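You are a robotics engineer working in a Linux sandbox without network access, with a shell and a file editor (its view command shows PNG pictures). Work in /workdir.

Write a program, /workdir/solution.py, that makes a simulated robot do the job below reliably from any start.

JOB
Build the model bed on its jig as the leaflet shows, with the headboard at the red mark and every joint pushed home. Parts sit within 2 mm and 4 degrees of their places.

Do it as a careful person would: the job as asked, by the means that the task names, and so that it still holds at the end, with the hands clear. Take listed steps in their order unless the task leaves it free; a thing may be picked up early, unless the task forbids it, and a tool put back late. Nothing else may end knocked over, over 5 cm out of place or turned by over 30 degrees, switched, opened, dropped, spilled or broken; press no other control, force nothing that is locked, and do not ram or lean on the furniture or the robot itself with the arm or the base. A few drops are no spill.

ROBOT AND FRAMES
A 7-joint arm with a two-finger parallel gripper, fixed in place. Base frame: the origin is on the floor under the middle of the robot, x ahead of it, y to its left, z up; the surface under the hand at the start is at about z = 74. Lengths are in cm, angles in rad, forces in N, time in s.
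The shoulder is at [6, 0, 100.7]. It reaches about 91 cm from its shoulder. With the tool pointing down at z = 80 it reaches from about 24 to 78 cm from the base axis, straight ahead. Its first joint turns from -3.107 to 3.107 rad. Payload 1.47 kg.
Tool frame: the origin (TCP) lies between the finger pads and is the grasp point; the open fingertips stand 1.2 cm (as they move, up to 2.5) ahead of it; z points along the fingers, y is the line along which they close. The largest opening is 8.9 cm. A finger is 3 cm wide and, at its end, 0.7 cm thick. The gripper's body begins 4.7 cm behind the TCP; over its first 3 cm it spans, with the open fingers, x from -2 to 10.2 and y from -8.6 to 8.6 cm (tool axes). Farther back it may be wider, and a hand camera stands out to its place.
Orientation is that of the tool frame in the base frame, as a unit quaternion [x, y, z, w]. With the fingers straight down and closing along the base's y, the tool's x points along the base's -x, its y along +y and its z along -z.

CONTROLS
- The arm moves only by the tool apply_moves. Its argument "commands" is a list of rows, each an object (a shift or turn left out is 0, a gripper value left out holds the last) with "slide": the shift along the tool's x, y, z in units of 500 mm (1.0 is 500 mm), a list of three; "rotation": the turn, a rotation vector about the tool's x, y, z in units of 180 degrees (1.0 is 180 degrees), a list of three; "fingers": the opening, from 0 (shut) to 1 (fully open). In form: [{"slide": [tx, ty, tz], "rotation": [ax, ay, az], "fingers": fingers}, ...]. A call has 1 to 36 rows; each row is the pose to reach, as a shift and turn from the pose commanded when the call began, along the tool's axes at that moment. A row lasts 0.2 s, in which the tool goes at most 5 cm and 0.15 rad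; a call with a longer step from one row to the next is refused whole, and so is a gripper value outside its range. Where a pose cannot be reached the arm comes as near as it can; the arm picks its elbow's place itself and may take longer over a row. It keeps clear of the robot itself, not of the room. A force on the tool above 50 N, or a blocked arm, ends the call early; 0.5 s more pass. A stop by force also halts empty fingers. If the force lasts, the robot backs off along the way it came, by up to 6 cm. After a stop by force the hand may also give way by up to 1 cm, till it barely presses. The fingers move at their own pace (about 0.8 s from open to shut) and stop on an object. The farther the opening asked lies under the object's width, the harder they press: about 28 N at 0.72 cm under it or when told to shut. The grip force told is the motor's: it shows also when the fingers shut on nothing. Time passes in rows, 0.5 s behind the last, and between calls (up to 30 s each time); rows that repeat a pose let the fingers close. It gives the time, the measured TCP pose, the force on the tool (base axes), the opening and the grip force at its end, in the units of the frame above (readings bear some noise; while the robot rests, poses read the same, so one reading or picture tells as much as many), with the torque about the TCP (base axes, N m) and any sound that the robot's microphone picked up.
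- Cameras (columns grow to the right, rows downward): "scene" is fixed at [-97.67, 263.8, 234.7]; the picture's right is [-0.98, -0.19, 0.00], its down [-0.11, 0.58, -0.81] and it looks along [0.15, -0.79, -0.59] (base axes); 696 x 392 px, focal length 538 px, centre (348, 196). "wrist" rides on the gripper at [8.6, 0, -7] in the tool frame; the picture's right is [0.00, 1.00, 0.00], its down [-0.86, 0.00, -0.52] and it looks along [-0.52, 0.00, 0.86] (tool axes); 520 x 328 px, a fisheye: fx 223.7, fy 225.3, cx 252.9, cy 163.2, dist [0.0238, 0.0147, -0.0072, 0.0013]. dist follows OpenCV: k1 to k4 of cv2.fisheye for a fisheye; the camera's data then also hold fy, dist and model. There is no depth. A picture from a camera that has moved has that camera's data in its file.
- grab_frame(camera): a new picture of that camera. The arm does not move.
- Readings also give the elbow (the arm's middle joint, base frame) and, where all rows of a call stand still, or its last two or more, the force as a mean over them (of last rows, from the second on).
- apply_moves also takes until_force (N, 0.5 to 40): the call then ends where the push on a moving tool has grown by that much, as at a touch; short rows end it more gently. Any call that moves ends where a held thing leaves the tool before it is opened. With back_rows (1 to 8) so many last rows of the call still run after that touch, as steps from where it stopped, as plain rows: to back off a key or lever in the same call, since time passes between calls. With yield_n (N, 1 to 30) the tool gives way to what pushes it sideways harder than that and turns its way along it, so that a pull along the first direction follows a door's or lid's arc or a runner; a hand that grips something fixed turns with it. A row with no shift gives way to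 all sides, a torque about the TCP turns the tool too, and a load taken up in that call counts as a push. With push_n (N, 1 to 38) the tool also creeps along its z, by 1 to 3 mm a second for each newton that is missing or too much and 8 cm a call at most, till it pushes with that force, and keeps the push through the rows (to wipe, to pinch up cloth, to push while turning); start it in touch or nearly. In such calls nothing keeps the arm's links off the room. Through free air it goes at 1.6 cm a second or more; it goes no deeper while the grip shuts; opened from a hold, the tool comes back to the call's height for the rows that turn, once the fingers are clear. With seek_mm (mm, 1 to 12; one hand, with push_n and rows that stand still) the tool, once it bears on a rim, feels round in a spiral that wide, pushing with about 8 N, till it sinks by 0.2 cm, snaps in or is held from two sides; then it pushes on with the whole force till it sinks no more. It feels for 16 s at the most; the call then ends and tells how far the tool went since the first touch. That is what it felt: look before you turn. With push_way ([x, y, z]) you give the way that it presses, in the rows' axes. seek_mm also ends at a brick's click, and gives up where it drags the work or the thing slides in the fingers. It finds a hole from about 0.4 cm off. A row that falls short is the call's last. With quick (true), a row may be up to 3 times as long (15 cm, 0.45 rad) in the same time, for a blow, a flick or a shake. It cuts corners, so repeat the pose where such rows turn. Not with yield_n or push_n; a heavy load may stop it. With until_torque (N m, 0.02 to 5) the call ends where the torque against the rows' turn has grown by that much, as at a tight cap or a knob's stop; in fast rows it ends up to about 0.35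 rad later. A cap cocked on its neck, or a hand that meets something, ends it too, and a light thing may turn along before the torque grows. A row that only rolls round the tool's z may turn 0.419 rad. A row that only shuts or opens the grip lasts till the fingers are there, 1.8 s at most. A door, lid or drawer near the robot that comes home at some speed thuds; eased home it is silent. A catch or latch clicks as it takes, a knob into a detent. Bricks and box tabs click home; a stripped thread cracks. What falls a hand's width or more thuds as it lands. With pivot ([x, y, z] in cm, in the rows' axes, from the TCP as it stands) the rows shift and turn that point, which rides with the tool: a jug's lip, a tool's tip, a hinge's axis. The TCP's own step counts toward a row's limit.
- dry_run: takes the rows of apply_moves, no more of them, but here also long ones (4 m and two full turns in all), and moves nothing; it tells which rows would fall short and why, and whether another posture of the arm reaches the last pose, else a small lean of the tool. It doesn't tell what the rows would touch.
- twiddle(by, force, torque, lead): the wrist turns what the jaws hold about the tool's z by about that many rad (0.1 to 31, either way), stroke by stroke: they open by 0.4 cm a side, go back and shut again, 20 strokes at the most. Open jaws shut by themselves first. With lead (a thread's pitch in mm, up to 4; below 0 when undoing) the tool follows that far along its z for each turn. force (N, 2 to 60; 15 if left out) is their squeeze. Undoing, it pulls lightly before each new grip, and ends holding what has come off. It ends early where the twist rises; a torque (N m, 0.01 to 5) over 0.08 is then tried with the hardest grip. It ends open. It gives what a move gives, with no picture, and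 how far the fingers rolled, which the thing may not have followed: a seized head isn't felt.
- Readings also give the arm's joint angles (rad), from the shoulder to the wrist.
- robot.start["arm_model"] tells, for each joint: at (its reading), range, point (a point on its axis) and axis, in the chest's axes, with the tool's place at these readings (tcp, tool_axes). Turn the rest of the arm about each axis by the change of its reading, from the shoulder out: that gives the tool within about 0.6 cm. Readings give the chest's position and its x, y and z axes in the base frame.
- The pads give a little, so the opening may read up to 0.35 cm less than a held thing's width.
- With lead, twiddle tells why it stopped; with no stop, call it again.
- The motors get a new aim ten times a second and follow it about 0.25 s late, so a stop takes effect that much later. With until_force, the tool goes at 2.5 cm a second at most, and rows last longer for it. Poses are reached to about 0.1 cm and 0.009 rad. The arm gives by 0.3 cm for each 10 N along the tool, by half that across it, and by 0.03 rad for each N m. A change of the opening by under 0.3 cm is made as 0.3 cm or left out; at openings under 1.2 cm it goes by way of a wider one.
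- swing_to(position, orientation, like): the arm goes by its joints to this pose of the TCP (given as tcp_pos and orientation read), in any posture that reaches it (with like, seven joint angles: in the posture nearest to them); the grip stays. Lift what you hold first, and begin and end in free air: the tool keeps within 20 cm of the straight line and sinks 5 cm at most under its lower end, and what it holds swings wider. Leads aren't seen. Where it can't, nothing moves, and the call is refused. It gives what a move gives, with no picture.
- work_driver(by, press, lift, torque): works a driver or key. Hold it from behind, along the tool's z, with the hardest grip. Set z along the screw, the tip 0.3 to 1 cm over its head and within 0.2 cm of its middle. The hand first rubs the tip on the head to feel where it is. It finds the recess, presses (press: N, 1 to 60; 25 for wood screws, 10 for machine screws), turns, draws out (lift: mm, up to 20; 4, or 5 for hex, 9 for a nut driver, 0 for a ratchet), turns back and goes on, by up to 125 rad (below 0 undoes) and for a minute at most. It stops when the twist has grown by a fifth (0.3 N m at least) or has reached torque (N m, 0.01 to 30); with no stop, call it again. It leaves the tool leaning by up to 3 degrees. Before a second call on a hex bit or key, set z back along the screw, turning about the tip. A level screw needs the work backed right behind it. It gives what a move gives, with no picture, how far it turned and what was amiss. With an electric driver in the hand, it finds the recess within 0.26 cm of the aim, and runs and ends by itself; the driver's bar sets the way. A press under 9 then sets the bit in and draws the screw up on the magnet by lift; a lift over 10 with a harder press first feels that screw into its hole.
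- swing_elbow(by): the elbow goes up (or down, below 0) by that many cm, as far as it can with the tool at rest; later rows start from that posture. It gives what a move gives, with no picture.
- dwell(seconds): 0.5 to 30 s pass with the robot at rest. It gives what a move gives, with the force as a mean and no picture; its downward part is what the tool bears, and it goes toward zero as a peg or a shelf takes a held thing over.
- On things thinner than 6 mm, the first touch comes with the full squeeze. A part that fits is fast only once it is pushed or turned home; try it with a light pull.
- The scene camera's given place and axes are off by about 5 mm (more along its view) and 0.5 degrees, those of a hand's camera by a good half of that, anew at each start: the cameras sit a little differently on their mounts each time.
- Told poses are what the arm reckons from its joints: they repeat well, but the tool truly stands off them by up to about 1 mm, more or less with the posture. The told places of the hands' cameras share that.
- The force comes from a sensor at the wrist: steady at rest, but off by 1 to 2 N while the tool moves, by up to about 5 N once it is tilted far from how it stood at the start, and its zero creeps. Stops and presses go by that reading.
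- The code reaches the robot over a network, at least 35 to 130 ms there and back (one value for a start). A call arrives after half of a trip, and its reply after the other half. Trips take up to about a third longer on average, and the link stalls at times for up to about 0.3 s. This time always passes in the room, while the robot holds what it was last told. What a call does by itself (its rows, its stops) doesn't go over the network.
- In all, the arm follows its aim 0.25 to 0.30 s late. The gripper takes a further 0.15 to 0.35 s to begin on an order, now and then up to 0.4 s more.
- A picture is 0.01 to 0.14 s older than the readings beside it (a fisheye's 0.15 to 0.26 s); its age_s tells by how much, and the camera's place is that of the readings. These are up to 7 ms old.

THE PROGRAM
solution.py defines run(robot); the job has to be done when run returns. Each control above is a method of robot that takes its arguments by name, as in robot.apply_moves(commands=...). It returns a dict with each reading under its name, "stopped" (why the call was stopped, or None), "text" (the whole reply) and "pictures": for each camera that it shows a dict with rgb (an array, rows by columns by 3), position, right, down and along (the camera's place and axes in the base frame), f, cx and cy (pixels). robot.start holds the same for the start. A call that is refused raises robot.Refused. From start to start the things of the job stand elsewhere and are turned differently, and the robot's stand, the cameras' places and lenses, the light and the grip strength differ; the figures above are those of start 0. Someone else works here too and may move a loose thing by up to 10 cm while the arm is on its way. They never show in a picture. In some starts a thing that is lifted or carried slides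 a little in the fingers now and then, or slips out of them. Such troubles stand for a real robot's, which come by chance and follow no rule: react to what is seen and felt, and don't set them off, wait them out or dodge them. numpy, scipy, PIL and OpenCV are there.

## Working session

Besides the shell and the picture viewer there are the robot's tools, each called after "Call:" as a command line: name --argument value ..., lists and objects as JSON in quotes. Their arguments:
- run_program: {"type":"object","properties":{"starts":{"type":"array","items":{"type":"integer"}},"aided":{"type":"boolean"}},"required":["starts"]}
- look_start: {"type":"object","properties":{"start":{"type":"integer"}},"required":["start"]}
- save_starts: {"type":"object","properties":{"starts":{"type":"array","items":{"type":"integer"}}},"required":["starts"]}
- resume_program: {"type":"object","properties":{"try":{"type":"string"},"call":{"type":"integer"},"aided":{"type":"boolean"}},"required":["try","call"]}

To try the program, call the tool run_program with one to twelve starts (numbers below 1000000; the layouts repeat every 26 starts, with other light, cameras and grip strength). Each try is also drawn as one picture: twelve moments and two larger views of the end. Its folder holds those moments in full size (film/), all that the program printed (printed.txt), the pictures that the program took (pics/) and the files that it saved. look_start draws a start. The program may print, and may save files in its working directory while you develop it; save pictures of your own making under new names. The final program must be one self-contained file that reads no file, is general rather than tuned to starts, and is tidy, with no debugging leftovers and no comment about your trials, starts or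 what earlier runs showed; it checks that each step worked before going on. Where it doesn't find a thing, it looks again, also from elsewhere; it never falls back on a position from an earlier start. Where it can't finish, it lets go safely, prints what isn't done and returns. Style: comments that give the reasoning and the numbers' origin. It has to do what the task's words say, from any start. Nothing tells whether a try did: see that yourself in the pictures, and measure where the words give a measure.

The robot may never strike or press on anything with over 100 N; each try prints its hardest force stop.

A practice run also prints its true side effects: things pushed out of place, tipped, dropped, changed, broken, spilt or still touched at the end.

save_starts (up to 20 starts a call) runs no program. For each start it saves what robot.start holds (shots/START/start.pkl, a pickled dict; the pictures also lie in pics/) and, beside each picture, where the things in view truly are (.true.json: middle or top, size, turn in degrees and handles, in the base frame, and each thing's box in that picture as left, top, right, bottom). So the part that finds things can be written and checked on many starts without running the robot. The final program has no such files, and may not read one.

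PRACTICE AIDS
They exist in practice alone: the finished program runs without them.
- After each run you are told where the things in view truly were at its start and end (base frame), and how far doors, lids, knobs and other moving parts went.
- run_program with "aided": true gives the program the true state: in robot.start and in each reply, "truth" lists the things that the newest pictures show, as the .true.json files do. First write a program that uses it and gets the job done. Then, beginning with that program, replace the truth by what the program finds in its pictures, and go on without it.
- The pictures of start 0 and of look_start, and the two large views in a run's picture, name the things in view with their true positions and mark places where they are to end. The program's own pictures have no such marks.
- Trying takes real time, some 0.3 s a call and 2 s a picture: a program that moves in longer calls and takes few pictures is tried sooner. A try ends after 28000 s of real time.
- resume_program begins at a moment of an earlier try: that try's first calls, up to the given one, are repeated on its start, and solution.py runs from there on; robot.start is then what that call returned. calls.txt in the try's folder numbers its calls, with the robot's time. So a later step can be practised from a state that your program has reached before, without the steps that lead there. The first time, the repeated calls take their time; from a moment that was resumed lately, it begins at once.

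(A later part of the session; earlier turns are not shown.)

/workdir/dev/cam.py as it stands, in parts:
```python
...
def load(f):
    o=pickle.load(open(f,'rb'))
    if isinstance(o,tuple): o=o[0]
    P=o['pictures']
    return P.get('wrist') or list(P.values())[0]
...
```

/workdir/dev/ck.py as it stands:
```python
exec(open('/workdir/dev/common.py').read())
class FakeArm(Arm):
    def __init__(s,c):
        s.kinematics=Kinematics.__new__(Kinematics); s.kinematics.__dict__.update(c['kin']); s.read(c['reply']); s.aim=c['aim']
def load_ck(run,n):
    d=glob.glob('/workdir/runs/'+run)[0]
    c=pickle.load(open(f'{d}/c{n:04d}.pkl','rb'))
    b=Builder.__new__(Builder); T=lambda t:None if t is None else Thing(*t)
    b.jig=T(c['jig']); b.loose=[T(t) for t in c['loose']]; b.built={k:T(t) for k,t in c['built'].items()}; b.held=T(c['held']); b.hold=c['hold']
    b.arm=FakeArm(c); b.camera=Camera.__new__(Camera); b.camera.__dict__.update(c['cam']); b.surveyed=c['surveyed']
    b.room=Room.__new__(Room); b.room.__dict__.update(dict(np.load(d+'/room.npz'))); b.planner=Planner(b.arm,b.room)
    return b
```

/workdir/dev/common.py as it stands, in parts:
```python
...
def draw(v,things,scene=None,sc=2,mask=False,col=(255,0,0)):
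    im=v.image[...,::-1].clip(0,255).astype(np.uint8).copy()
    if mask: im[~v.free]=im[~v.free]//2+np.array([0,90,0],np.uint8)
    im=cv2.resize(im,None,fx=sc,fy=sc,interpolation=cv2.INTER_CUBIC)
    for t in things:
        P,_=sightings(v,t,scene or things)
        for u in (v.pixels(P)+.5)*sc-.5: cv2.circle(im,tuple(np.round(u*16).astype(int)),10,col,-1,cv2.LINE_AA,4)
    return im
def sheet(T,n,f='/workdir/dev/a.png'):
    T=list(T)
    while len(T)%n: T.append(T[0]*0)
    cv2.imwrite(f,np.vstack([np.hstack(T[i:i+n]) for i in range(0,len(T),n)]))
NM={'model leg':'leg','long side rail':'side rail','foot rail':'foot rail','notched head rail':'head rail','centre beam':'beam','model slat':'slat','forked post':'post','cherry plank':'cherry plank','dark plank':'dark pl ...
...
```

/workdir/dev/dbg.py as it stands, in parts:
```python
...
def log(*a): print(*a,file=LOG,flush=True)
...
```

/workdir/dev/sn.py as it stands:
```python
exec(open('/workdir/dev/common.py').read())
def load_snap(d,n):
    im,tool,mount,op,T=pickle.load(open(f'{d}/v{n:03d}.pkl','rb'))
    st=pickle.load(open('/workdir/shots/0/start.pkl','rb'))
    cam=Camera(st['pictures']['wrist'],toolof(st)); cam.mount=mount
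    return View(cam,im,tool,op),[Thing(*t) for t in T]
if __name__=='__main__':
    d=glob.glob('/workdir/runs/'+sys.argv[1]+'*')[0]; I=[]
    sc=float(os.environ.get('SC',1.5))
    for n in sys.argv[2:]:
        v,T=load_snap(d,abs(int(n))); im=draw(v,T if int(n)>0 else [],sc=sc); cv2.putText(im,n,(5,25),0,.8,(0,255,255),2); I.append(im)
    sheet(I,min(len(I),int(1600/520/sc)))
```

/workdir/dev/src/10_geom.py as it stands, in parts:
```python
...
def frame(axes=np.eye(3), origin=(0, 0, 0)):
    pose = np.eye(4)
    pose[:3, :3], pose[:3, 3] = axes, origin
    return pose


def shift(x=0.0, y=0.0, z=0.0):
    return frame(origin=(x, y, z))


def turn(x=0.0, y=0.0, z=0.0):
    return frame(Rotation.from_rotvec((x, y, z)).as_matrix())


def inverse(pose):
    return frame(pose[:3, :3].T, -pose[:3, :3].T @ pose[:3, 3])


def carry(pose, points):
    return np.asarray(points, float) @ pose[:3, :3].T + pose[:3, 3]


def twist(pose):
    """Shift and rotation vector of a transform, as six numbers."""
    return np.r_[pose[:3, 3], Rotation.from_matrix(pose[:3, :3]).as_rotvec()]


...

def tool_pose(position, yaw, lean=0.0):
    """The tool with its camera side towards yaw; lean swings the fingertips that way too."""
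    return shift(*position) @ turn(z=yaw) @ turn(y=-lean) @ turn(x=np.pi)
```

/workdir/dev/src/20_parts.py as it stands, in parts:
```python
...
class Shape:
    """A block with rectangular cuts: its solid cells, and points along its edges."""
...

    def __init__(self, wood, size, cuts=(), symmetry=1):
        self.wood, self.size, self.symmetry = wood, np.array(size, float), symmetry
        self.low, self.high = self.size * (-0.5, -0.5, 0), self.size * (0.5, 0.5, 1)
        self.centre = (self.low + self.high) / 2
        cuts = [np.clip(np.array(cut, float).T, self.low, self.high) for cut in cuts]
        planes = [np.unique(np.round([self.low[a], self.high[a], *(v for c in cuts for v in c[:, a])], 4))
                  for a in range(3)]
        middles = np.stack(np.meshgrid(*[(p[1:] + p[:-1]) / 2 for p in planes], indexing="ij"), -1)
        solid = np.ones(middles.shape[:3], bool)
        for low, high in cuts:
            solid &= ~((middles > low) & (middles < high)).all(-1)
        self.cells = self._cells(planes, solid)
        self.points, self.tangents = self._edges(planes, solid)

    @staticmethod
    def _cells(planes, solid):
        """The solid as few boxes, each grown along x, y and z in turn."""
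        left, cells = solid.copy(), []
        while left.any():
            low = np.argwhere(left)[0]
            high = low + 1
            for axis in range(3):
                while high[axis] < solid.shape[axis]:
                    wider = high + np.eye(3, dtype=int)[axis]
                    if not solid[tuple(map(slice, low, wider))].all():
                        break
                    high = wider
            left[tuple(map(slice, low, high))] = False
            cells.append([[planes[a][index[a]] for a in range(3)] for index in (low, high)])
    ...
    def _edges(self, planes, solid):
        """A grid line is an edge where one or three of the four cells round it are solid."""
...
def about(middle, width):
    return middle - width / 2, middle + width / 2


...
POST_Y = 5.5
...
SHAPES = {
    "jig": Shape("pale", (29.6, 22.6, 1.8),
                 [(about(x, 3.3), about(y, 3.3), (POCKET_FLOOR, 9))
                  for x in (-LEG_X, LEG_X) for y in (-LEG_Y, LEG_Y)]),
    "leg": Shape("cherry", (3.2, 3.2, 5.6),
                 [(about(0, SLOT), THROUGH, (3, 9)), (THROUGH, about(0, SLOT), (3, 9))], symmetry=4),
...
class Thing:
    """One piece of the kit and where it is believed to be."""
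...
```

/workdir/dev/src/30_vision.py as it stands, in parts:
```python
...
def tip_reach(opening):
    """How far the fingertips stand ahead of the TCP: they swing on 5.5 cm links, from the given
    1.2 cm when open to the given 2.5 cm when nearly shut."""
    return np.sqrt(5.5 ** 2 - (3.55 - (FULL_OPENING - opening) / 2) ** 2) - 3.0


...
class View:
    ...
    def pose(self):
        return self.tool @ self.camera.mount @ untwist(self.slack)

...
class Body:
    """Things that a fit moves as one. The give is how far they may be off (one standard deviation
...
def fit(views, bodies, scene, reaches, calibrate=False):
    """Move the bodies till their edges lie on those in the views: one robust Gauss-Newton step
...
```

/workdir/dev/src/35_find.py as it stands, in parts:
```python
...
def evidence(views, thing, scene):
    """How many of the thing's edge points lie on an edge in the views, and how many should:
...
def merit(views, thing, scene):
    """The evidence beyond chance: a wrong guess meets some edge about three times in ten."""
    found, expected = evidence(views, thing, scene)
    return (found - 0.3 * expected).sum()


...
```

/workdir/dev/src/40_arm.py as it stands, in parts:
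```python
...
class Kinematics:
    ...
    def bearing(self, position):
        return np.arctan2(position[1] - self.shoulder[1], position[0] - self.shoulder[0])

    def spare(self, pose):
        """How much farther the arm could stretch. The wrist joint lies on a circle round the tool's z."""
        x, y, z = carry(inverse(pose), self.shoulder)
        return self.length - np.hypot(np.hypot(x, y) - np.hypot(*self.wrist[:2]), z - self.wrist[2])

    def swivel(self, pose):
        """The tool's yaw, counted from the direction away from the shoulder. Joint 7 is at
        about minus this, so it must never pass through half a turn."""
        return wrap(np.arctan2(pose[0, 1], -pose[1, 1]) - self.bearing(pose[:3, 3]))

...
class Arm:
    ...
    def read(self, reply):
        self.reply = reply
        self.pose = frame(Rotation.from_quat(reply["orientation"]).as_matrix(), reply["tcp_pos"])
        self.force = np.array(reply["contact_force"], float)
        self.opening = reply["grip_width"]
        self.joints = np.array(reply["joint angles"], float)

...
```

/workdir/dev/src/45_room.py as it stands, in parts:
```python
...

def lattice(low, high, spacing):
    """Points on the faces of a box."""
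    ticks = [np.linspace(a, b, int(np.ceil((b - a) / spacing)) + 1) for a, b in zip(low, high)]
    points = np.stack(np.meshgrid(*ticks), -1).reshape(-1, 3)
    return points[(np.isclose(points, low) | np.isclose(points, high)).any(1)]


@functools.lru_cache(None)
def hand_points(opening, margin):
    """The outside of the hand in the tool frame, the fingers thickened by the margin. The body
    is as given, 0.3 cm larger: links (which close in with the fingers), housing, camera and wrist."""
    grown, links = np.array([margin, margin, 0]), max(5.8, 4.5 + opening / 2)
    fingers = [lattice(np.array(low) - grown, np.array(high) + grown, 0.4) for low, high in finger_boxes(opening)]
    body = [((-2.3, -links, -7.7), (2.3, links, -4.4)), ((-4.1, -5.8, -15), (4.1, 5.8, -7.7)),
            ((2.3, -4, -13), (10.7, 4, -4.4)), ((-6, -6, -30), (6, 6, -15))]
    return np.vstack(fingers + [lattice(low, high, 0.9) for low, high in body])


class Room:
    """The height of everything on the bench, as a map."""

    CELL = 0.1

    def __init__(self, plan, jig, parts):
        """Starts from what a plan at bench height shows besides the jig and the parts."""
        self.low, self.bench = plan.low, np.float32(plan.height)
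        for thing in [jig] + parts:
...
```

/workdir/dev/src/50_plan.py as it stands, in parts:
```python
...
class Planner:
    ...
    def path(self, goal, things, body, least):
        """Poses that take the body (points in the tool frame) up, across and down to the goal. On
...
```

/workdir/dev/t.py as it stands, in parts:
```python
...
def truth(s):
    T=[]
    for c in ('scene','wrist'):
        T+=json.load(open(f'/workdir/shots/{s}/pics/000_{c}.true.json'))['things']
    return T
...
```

```bash
cd /workdir && cat >> dev/ck.py <<'EOF'
def changes(run,lim=0.5):
    d=glob.glob('/workdir/runs/'+run)[0]; prev=None
    for f in sorted(glob.glob(d+'/c0*.pkl')):
        c=pickle.load(open(f,'rb')); L=[Thing(*t) for t in c['loose']]
        if prev is not None:
            for t in L:
                same=[p for p in prev if p.kind==t.kind]
                if not same: print(f[-8:],'new',t.kind,t.centre); continue
                p=min(same,key=lambda p:np.linalg.norm(p.centre-t.centre))
                if np.linalg.norm(p.centre-t.centre)>lim:
                    gone=[q.centre for q in same if min(np.linalg.norm(q.centre-u.centre) for u in L if u.kind==t.kind)>lim]
                    print(f[-8:],t.kind,gone,'->',t.centre,twist(t.pose)[3:])
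        prev=L
EOF
cat > dev/t.tmp.py <<'EOF'
exec(open('/workdir/dev/ck.py').read())
for s in (1,4,5,8,10,11):
    print(s); changes(f'012_start{s}')
EOF
python3 dev/t.tmp.py; sed -n 5,30p runs/012_start4/log.txt | cut -c1-200; grep -n "" runs/012_start4/calls.txt | sed -n 36,46p
```

```text
1
4
0319.pkl slat [array([57.371, 66.42 , 74.432])] -> [57.412 67.216 74.529] [ 0.     0.    -0.175]
5
0079.pkl leg [] -> [85.585  3.469 75.537] [1.334 0.99  0.99 ]
0115.pkl leg [array([46.229, 36.735, 76.661])] -> [49.342 31.936 76.739] [ 0.     0.    -3.069]
8
10
11
  side foot rail -55.8
survey [53.76  22.492 74.03   0.     0.     1.571] [ 8.656 -0.115 -7.258]
foot leg, right 48.6 13:39:53
   <checkpoint step call 37>
  see leg True ev 102/126 57/79
   [v1 call 39]
 pick leg cost 0.1 moved [0.168 0.095 0.001] None w 0.0 16.7
 TROUBLE the grip missed
   <checkpoint trouble call 44>
   [v2 call 46]
   [v3 call 48]
   [v4 call 50]
   [v5 call 52]
   [v6 call 54]
 find again [37.354 41.738 76.65 ] []
  see leg True ev 103/126 54/78
   [v7 call 56]
 pick leg cost 0.1 moved [ 0.066  0.066 -0.009] None w 3.19 23.1
   [v8 call 61]
  hand [-0.08   0.027  0.073  0.002  0.014 -0.001] work [ 0.037 -0.031  0.013] ev 62/86 41/55
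  align 3 [ 0.008 -0.092  0.069 -0.    -0.003  0.003]
   <checkpoint hover call 65>
  lower stopped in row 6:  [-0.022 -0.132  0.519 -0.    -0.003  0.005] [-1.1 -0.1  0.1]
  WIGGLE 0.5085785103653961 [-3.9 -0.8  5.1]
   [v9 call 69]
  hand [ 0.015 -0.005 -0.009  0.002  0.006  0.001] work [ 0.059 -0.053  0.024] ev 57/86 35/55
36:36 48.6 s apply_moves
37:37 48.8 s grab_frame
38:38 77.0 s apply_moves
39:39 77.1 s grab_frame
40:40 78.5 s apply_moves
41:41 81.1 s apply_moves
42:42 82.7 s apply_moves
43:43 84.3 s apply_moves
44:44 86.1 s apply_moves
45:45 90.1 s apply_moves
46:46 90.2 s grab_frame
```

```bash
cd /workdir && SC=1.5 python3 dev/sn.py 012_start8 65 -65 66 -72; grep -n "post" runs/012_start8/log.txt | cut -c1-200 | head; sed -n 228,258p runs/012_start8/log.txt | cut -c1-160
```

```text
230:right post 478.3 13:49:29
232:  see post True ev 181/200 38/63
234: pick post cost 5.0 moved [ 0.021 -0.006  0.   ] None w 2.39 26.5
238:  see post True ev 155/190 56/73
240: pick post cost 0.0 moved [-0.112  0.001  0.016] None w 2.39 26.8
249:  check head leg, right:0.06/-0.06 ev 15/83 37/48 | centre beam:0.76/0.02 ev 80/99 12/18 | slat 4:0.26/0.04 ev 126/137 9/15 | right post:0.05/-0.08 ev 144/174 43/62
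250:left post 530.6 13:50:34
252:  see post True ev 155/205 30/56
254: pick post cost 8.4 moved [-0.015 -0.083  0.001] None w 2.39 26.9
   [v58 call 282]
  check head leg, right:0.02/-0.12 ev 13/57 34/48 | slat 2:0.15/0.01 ev 144/162 10/13 | slat 5:0.05/-0.00 ev 103/114 15/21
right post 478.3 13:49:29
   <checkpoint step call 282>
  see post True ev 181/200 38/63
   [v59 call 284]
 pick post cost 5.0 moved [ 0.021 -0.006  0.   ] None w 2.39 26.5
   [v60 call 290]
  hand [-0.032  0.012  0.087  0.005  0.014  0.007] work [-0.005  0.144 -0.063] ev 101/136 28/43
  lower stopped in row 5:  [-0.017  0.014  0.009 -0.     0.005 -0.006] [ 0.  -0.3  0.1]
  see post True ev 155/190 56/73
   [v61 call 296]
 pick post cost 0.0 moved [-0.112  0.001  0.016] None w 2.39 26.8
   [v62 call 301]
  hand [-0.077  0.054  0.039  0.007  0.006  0.004] work [-0.012 -0.03   0.125] ev 124/160 44/56
  align 1 [-0.026  0.046 -0.054  0.002  0.004 -0.001]
   <checkpoint hover call 302>
  lower stopped in row 13: [-0.056  0.037  0.296  0.002  0.002 -0.001] [ 0.1 -0.3 -0.4]
  WIGGLE -0.03368280822483882 [-0.4  0.4 -0.6]
  lower stopped in row 5:  [-0.025  0.025 -0.184 -0.     0.002 -0.001] [-0.3  0.   0.4]
   [v63 call 308]
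  check head leg, right:0.06/-0.06 ev 15/83 37/48 | centre beam:0.76/0.02 ev 80/99 12/18 | slat 4:0.26/0.04 ev 126/137 9/15 | right post:0.05/-0.08 ev 144/174 4
left post 530.6 13:50:34
   <checkpoint step call 308>
  see post True ev 155/205 30/56
   [v64 call 310]
 pick post cost 8.4 moved [-0.015 -0.083  0.001] None w 2.39 26.9
  HAND searched
   [v65 call 315]
  hand [ 0.707 -0.026  1.519 -0.033 -0.419  0.008] work [0. 0. 0.] ev 68/149 25/59
 TROUBLE the part in the fingers cannot be made out
```

View /workdir/dev/a.png

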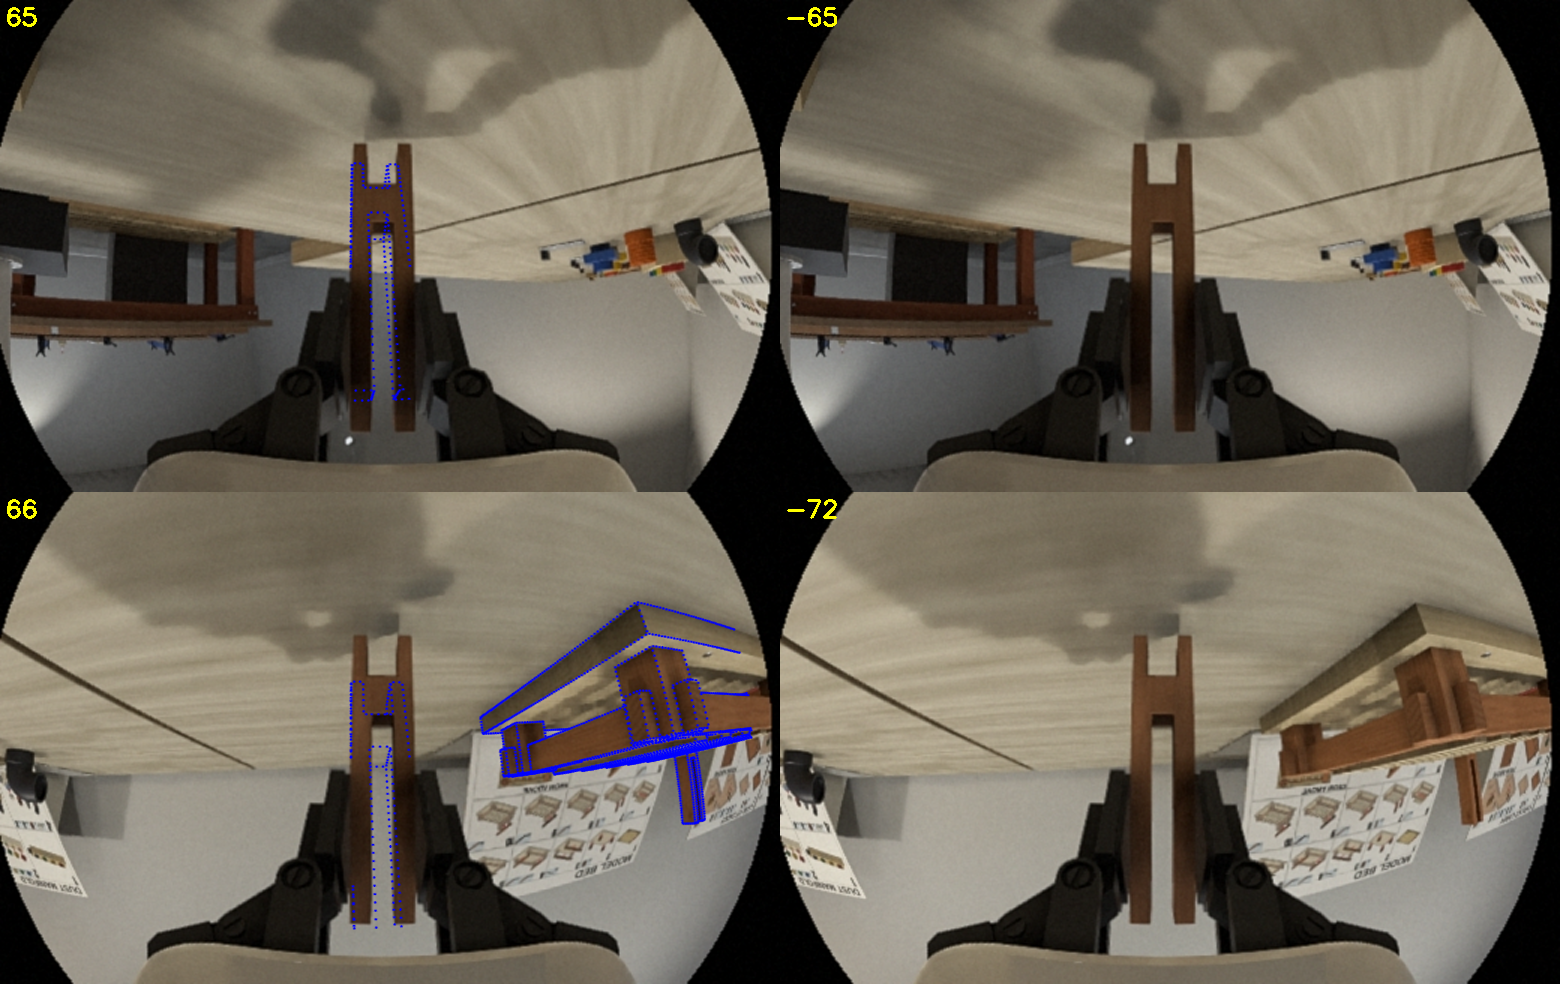

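```bash
cd /workdir && cat > dev/t.tmp.py <<'EOF'
import glob,re,numpy as np
for f in sorted(glob.glob('/workdir/runs/012*/log.txt')):
    step=None
    for l in open(f):
        if not l.startswith(' '): step=l.split(' 1')[0].strip()[:20]
        m=re.match(r'  hand \[(.*?)\]',l)
        if m:
            v=np.array(m.group(1).split(),float)
            if np.abs(v[:3]).max()>.2 or np.abs(v[3:]).max()>.025: print(f[18:26],step,l.strip()[:130])
EOF
python3 dev/t.tmp.py; grep -c WIGGLE runs/012*/log.txt;  grep -c hover runs/012*/log.txt
```

```text
start1/l foot leg, right 45.0 hand [-0.181  0.058  0.443 -0.001  0.024  0.001] work [-0.004  0.041  0.023] ev 57/88 46/56
start11/ centre beam 273.7 hand [ 0.012  0.029  0.206  0.    -0.001 -0.001] work [ 0.009 -0.041  0.029] ev 46/52 4/4
start8/l slat 5 401.3 hand [ 0.056  0.072  0.315  0.005 -0.001 -0.002] work [-0.095  0.037  0.016] ev 67/69 5/5
start8/l slat 5 401.3 hand [ 0.023 -0.009 -0.282 -0.    -0.009 -0.   ] work [ 0.015 -0.054  0.06 ] ev 56/65 15/21
start8/l left post 530.6 hand [ 0.707 -0.026  1.519 -0.033 -0.419  0.008] work [0. 0. 0.] ev 68/149 25/59
start8/l left post 530.6 hand [-0.635  0.077 -0.368 -0.033 -0.302  0.009] work [ 0.084  0.194 -0.01 ] ev 68/134 16/36
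start8/l left post 530.6 hand [ 0.725 -0.04   1.696 -0.033 -0.411  0.008] work [ 0.035  0.181 -0.044] ev 70/152 22/60
start8/l left post 530.6 hand [ 0.474 -0.034  1.36  -0.03  -0.478  0.008] work [ 0.044  0.18  -0.054] ev 66/145 24/58
start8/l left post 530.6 hand [-0.571  0.086 -0.507 -0.035 -0.3    0.01 ] work [ 0.06   0.194 -0.033] ev 63/132 15/36
start8/l left post 530.6 hand [-0.47   0.077 -0.274 -0.035 -0.276  0.011] work [ 0.048  0.141 -0.089] ev 67/138 15/36
start8/l left post 530.6 hand [ 0.617 -0.052  1.762 -0.03  -0.499  0.008] work [ 0.071  0.202 -0.038] ev 69/149 23/58
start8/l left post 530.6 hand [ 0.504 -0.043  1.508 -0.029 -0.507  0.008] work [ 0.076  0.24  -0.069] ev 66/146 26/58
runs/012_start1/log.txt:2
runs/012_start10/log.txt:6
runs/012_start11/log.txt:6
runs/012_start4/log.txt:6
runs/012_start5/log.txt:1
runs/012_start8/log.txt:8
runs/012_start1/log.txt:7
runs/012_start10/log.txt:9
runs/012_start11/log.txt:22
runs/012_start4/log.txt:17
runs/012_start5/log.txt:3
runs/012_start8/log.txt:17
```

```bash
cd /workdir && cat > dev/t.tmp.py <<'EOF'
exec(open('/workdir/dev/ck.py').read()); exec(open('/workdir/dev/sn.py').read().split("if __name__")[0])
b=load_ck('012_start8',315) if os.path.exists('/workdir/runs/012_start8/c0315.pkl') else None
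d='/workdir/runs/012_start8'
v,T=load_snap(d,65)
tool=v.tool; expected=tool@inverse(b.hold); pads=tool@shift(z=tip_reach(v.opening)-1)
print('expected in pads',twist(inverse(pads)@expected),'world',twist(expected), 'tool z',tool[:3,2])
G=[]
t0=time.time()
for tilt,dx,dz in itertools.product(np.arange(-6,7)*.1,np.arange(-2,3)*.7,np.arange(-2,3)*.7):
    g=Thing('post',pads@shift(x=dx,z=dz)@turn(y=tilt)@inverse(pads)@expected)
    fit([v],[Body([g],(0.5,0.08,0.5,0.01,0.08,0.005),pads)],[g],(8,6,4,3,2,2))
    G.append((merit([v],g,[g]),tilt,dx,dz,g))
G.sort(key=lambda g:-g[0]); print(time.time()-t0)
for g in G[:12]: print(g[:4],twist(inverse(pads)@g[4].pose@inverse(expected)@pads),evidence([v],g[4],[g[4]]), g[4].pose[:3,2])
sheet([draw(v,[Thing('post',expected)],sc=1.5),draw(v,[G[0][4]],sc=1.5)],2)
EOF
ls runs/012_start8/c03*; python3 dev/t.tmp.py
```

```text
runs/012_start8/c0302.pkl
runs/012_start8/c0308.pkl
runs/012_start8/c0315.pkl
runs/012_start8/c0318.pkl
runs/012_start8/c0320.pkl
runs/012_start8/c0322.pkl
runs/012_start8/c0324.pkl
runs/012_start8/c0326.pkl
runs/012_start8/c0328.pkl
runs/012_start8/c0330.pkl
expected in pads [ 4.459 -0.614  5.741 -2.784 -0.076  1.207] world [ 55.854 -25.635  75.391  -0.002   0.002   0.787] tool z [-0.429 -0.597 -0.678]
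2.2950849533081055
(np.float64(37.95216556574351), np.float64(-0.5), np.float64(1.4), np.float64(1.4)) [ 1.392  0.027  1.502 -0.023 -0.516  0.006] (array([76.576, 24.376]), array([154.,  56.])) [0.307 0.388 0.869]
(np.float64(37.23605898136445), np.float64(-0.5), np.float64(1.4), np.float64(0.7)) [ 1.311  0.041  0.964 -0.026 -0.524  0.007] (array([76.498, 22.838]), array([151.,  56.])) [0.31  0.396 0.865]
(np.float64(34.218096821341135), np.float64(-0.4), np.float64(0.7), np.float64(1.4)) [ 0.933  0.016  1.471 -0.026 -0.414  0.007] (array([75.53 , 23.188]), array([153.,  62.])) [0.244 0.323 0.914]
(np.float64(33.77196559427463), np.float64(-0.5), np.float64(0.7), np.float64(0.0)) [ 0.506  0.054  0.058 -0.029 -0.473  0.009] (array([68.799, 23.173]), array([140.,  54.])) [0.277 0.365 0.889]
(np.float64(33.68862753624847), np.float64(-0.4), np.float64(1.4), np.float64(0.7)) [ 1.265  0.05   0.894 -0.03  -0.439  0.008] (array([76.513, 19.276]), array([150.,  57.])) [0.257 0.342 0.904]
(np.float64(32.84544147483557), np.float64(-0.6000000000000001), np.float64(1.4), np.float64(0.7)) [ 1.317  0.049  0.767 -0.02  -0.639  0.006] (array([67.743, 25.102]), array([146.,  54.])) [0.379 0.462 0.802]
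(np.float64(32.50372638064835), np.float64(-0.4), np.float64(1.4), np.float64(1.4)) [ 1.475  0.029  1.5   -0.027 -0.451  0.006] (array([78.976, 17.427]), array([157.,  56.])) [0.266 0.348 0.899]
(np.float64(31.85197712662846), np.float64(-0.5), np.float64(0.7), np.float64(1.4)) [ 0.837  0.018  1.301 -0.021 -0.518  0.005] (array([72.136, 21.516]), array([148.,  58.])) [0.31  0.388 0.868]
(np.float64(30.68584510411942), np.float64(-0.6000000000000001), np.float64(0.7), np.float64(1.4)) [ 0.951  0.014  1.237 -0.018 -0.611  0.005] (array([65.952, 25.634]), array([147.,  56.])) [0.365 0.444 0.818]
(np.float64(29.878455913423032), np.float64(-0.4), np.float64(0.7), np.float64(0.7)) [ 0.549  0.031  0.896 -0.027 -0.424  0.007] (array([68.878, 24.001]), array([146.,  64.])) [0.25 0.33 0.91]
(np.float64(29.73655815636856), np.float64(-0.6000000000000001), np.float64(1.4), np.float64(1.4)) [ 1.41   0.025  1.359 -0.02  -0.593  0.006] (array([71.865, 19.971]), array([153.,  54.])) [0.354 0.435 0.828]
(np.float64(29.59594596318075), np.float64(-0.5), np.float64(0.7), np.float64(0.7)) [ 0.678  0.027  0.798 -0.025 -0.519  0.007] (array([68.338, 22.458]), array([143.,  61.])) [0.308 0.391 0.867]
```

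View /workdir/dev/a.png

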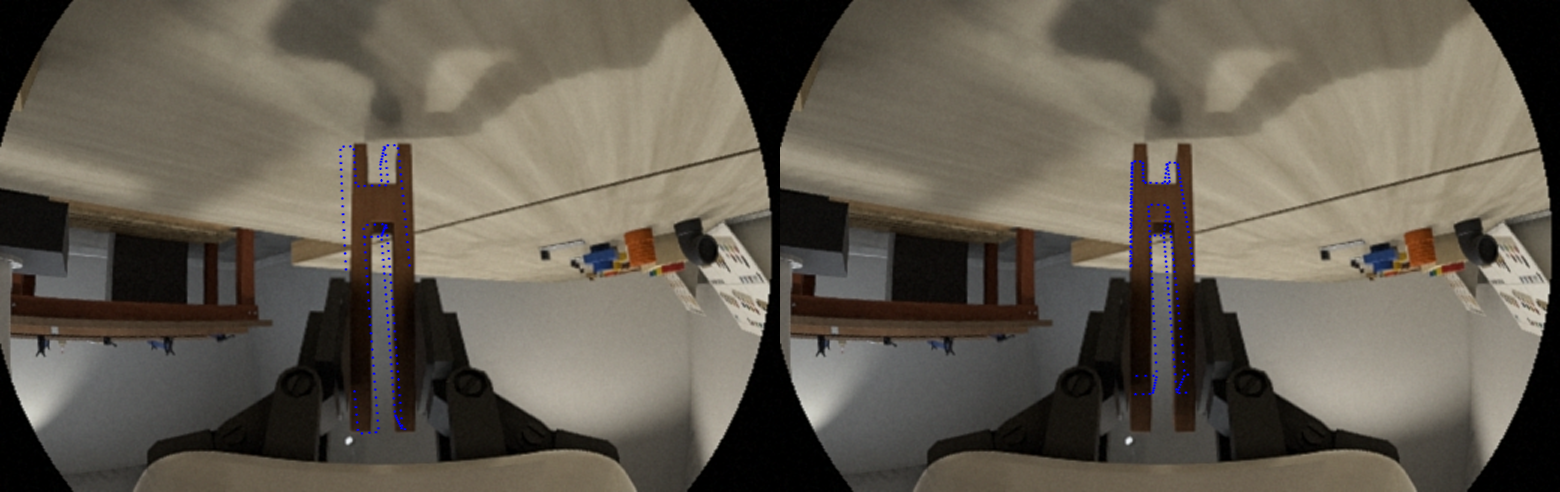

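```bash
cd /workdir
cp -r dev/src dev/src_012
cat > dev/t.tmp.py <<'EOF'
exec(open('/workdir/dev/ck.py').read())
b=load_ck('012_start10',135); k=b.arm.kinematics; print(k.wrist,k.length,k.shoulder); print(k.points)
for s in range(20):
    out=[]
    for q in truth(s):
        c=np.array(q['centre']); r=np.hypot(c[0]-6,c[1])
        if r>72 and q['name'] in NM:
            yaw=np.radians(q['turn']) if 'turn' in q else None
            out.append(f"{q['name'][-6:]} ({c[0]:.0f},{c[1]:.0f}) r{r:.0f} {q.get('turn_deg',q.get('turn'))} b{np.degrees(np.arctan2(c[1],c[0]-6)):.0f}")
    print(s,' | '.join(out))
print(truth(0)[0])
EOF
python3 dev/t.tmp.py
```

```text
[  5.081   5.658 -24.68 ] 64.88183001343342 [  6.      0.002 100.72 ]
[[  6.      0.002 100.72 ]
 [  6.      0.002 100.72 ]
 [  8.861  22.374 119.43 ]
 [ 13.412  20.375 121.12 ]
 [ 40.631  -1.654 123.73 ]
 [ 40.631  -1.654 123.73 ]
 [ 45.723  -7.302 114.03 ]]
0 l slat (64,60) r84 None b46
1 d rail (70,37) r74 None b30 | l slat (66,60) r85 None b45
2 l slat (70,56) r85 None b41
3 l slat (77,-25) r75 None b-19 | l slat (64,61) r84 None b46
4 l slat (57,66) r84 None b52
5 l slat (76,-20) r73 None b-16 | l slat (79,-33) r80 None b-24 | l slat (72,51) r83 None b38
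6 l slat (59,66) r85 None b51
7 l slat (68,56) r84 None b42
8 l slat (75,-31) r75 None b-24 | l slat (69,-38) r74 None b-31 | l slat (70,47) r79 None b36
9 
10 l slat (55,60) r77 None b51
11 l slat (53,56) r73 None b50
12 l slat (73,54) r86 None b39
13 l slat (56,57) r76 None b48
14 l slat (57,56) r76 None b48
15 
16 l slat (76,-30) r76 None b-23 | l slat (61,57) r79 None b46
17 l slat (56,60) r79 None b50
18 l slat (61,60) r81 None b47
19 l slat (53,56) r73 None b50
{'name': 'model leg', 'centre': [47.2, 35.2, 76.8], 'size': [3.2, 3.2, 5.6], 'yaw': -20.0, 'tilt': 0, 'foot_top_z': [74.0, 79.6], 'box': [474, 126, 503, 156]}
```

```bash
cd /workdir && python3 - <<'EOF'
import re
def sub(f,a,b,n=1):
    s=open(f).read(); assert s.count(a)>=1,(f,a); open(f,'w').write(s.replace(a,b) if n==0 else s.replace(a,b,n))
f='dev/src/10_geom.py'
sub(f,'''def tool_pose(position''','''def lattice(low, high, spacing):
    """Points on the faces of a box."""
    ticks = [np.linspace(a, b, int(np.ceil((b - a) / spacing)) + 1) for a, b in zip(low, high)]
    points = np.stack(np.meshgrid(*ticks), -1).reshape(-1, 3)
    return points[(np.isclose(points, low) | np.isclose(points, high)).any(1)]


QUARTER_TURNS = sorted(np.round(Rotation.create_group("O").as_matrix()) + 0.0, key=lambda axes: -np.trace(axes))


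def tool_pose(position''')
f='dev/src/20_parts.py'
sub(f,'''    def __init__(self, wood, size, cuts=(), symmetry=1):
        self.wood, self.size, self.symmetry = wood, np.array(size, float), symmetry
''','''    def __init__(self, wood, size, cuts=()):
        self.wood, self.size = wood, np.array(size, float)
''')
sub(f,'''        self.points, self.tangents = self._edges(planes, solid)
''','''        self.points, self.tangents = self._edges(planes, solid)
        # The quarter turns, sorted by how the part then looks; the first lot leaves it as it is.
        looks = {}
        for axes in QUARTER_TURNS:
            look = np.round((self.points - self.centre) @ axes.T, 3)
            looks.setdefault(frozenset(map(tuple, look)), []).append(frame(axes) @ shift(*-self.centre))
        self.attitudes = [same[0] for same in looks.values()]
        self.symmetries = [shift(*self.centre) @ pose for pose in next(iter(looks.values()))]

    def solid(self, points):
        points = points[..., None, :]
        return ((points > self.cells[:, 0]) & (points < self.cells[:, 1])).all(-1).any(-1)

    def extent(self, pose):
        return np.abs(pose[:3, :3]) @ self.size
''')
s=open(f).read(); s=re.sub(r', symmetry=\d','',s); open(f,'w').write(s)
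sub(f,'''"cap": Shape("cherry", (21.6, 3.4, 1.4)),''','''"cap": Shape("cherry", (21.6, 3.4, 1.4), [(about(x, 2.1), about(0, 2.5), (-1, 0.6)) for x in (-POST_Y, POST_Y)]),''')
f='dev/src/40_arm.py'
sub(f,'''        return np.arctan2(position[1] - self.shoulder[1], position[0] - self.shoulder[0])
''','''        return np.arctan2(position[..., 1] - self.shoulder[1], position[..., 0] - self.shoulder[0])
''')
sub(f,'''        x, y, z = carry(inverse(pose), self.shoulder)
''','''        x, y, z = np.einsum("...ij,...i->j...", pose[..., :3, :3], self.shoulder - pose[..., :3, 3])
''')
sub(f,'''np.arctan2(pose[0, 1], -pose[1, 1]) - self.bearing(pose[:3, 3]))''','''np.arctan2(pose[..., 0, 1], -pose[..., 1, 1]) - self.bearing(pose[..., :3, 3]))''')
f='dev/src/45_room.py'
s=open(f).read()
a=s.index('def lattice'); b=s.index('class Room')
s=s[:a]+'''@functools.lru_cache(None)
def hand_points(opening, margin):
    """The outside of the hand in the tool frame, the fingers thickened by the margin. The body
    is as given, 0.3 cm larger: links (which close in with the fingers), housing, camera and flange."""
    # A finger counts as a wedge, from its 0.7 cm end to its hinge 6 cm up and 3.2 cm out.
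    x, share, up = lattice((-1.5 - margin, 0, 0), (1.5 + margin, 1, 6.8), 0.4).T
    y = opening / 2 - margin + share * (0.7 + 0.42 * up + 2 * margin)
    fingers = [np.c_[x, side * y, tip_reach(opening) - up] for side in (-1, 1)]
    links = max(5.8, 4.5 + opening / 2)
    body = [((-2.3, -links, -7.7), (2.3, links, -4.4)), ((-4.1, -5.8, -15), (4.1, 5.8, -7.7)),
            ((2.3, -4, -13), (10.7, 4, -4.4)), ((-4.5, -4.5, -20), (4.5, 4.5, -15))]
    # The wrist joint, 4.5 cm thick each way, lies 7.6 cm to any side of the tool's z.
    wrist = [(12 * np.cos(a), 12 * np.sin(a), z) for a in np.arange(0, 6.28, 0.1) for z in (-20, -25, -30)]
    return np.vstack(fingers + [lattice(low, high, 0.9) for low, high in body] + [wrist])


'''+s[b:]
open(f,'w').write(s)
EOF
cat > dev/t.tmp.py <<'EOF'
exec(open('/workdir/dev/ck.py').read())
for k,s in SHAPES.items(): print(k,len(s.symmetries),len(s.attitudes))
EOF
python3 dev/t.tmp.py
```

```text
jig 2 12
leg 4 6
side rail 1 24
foot rail 1 24
head rail 1 24
beam 4 6
slat 4 6
post 2 12
cherry plank 4 6
dark plank 4 6
cap 2 12
```

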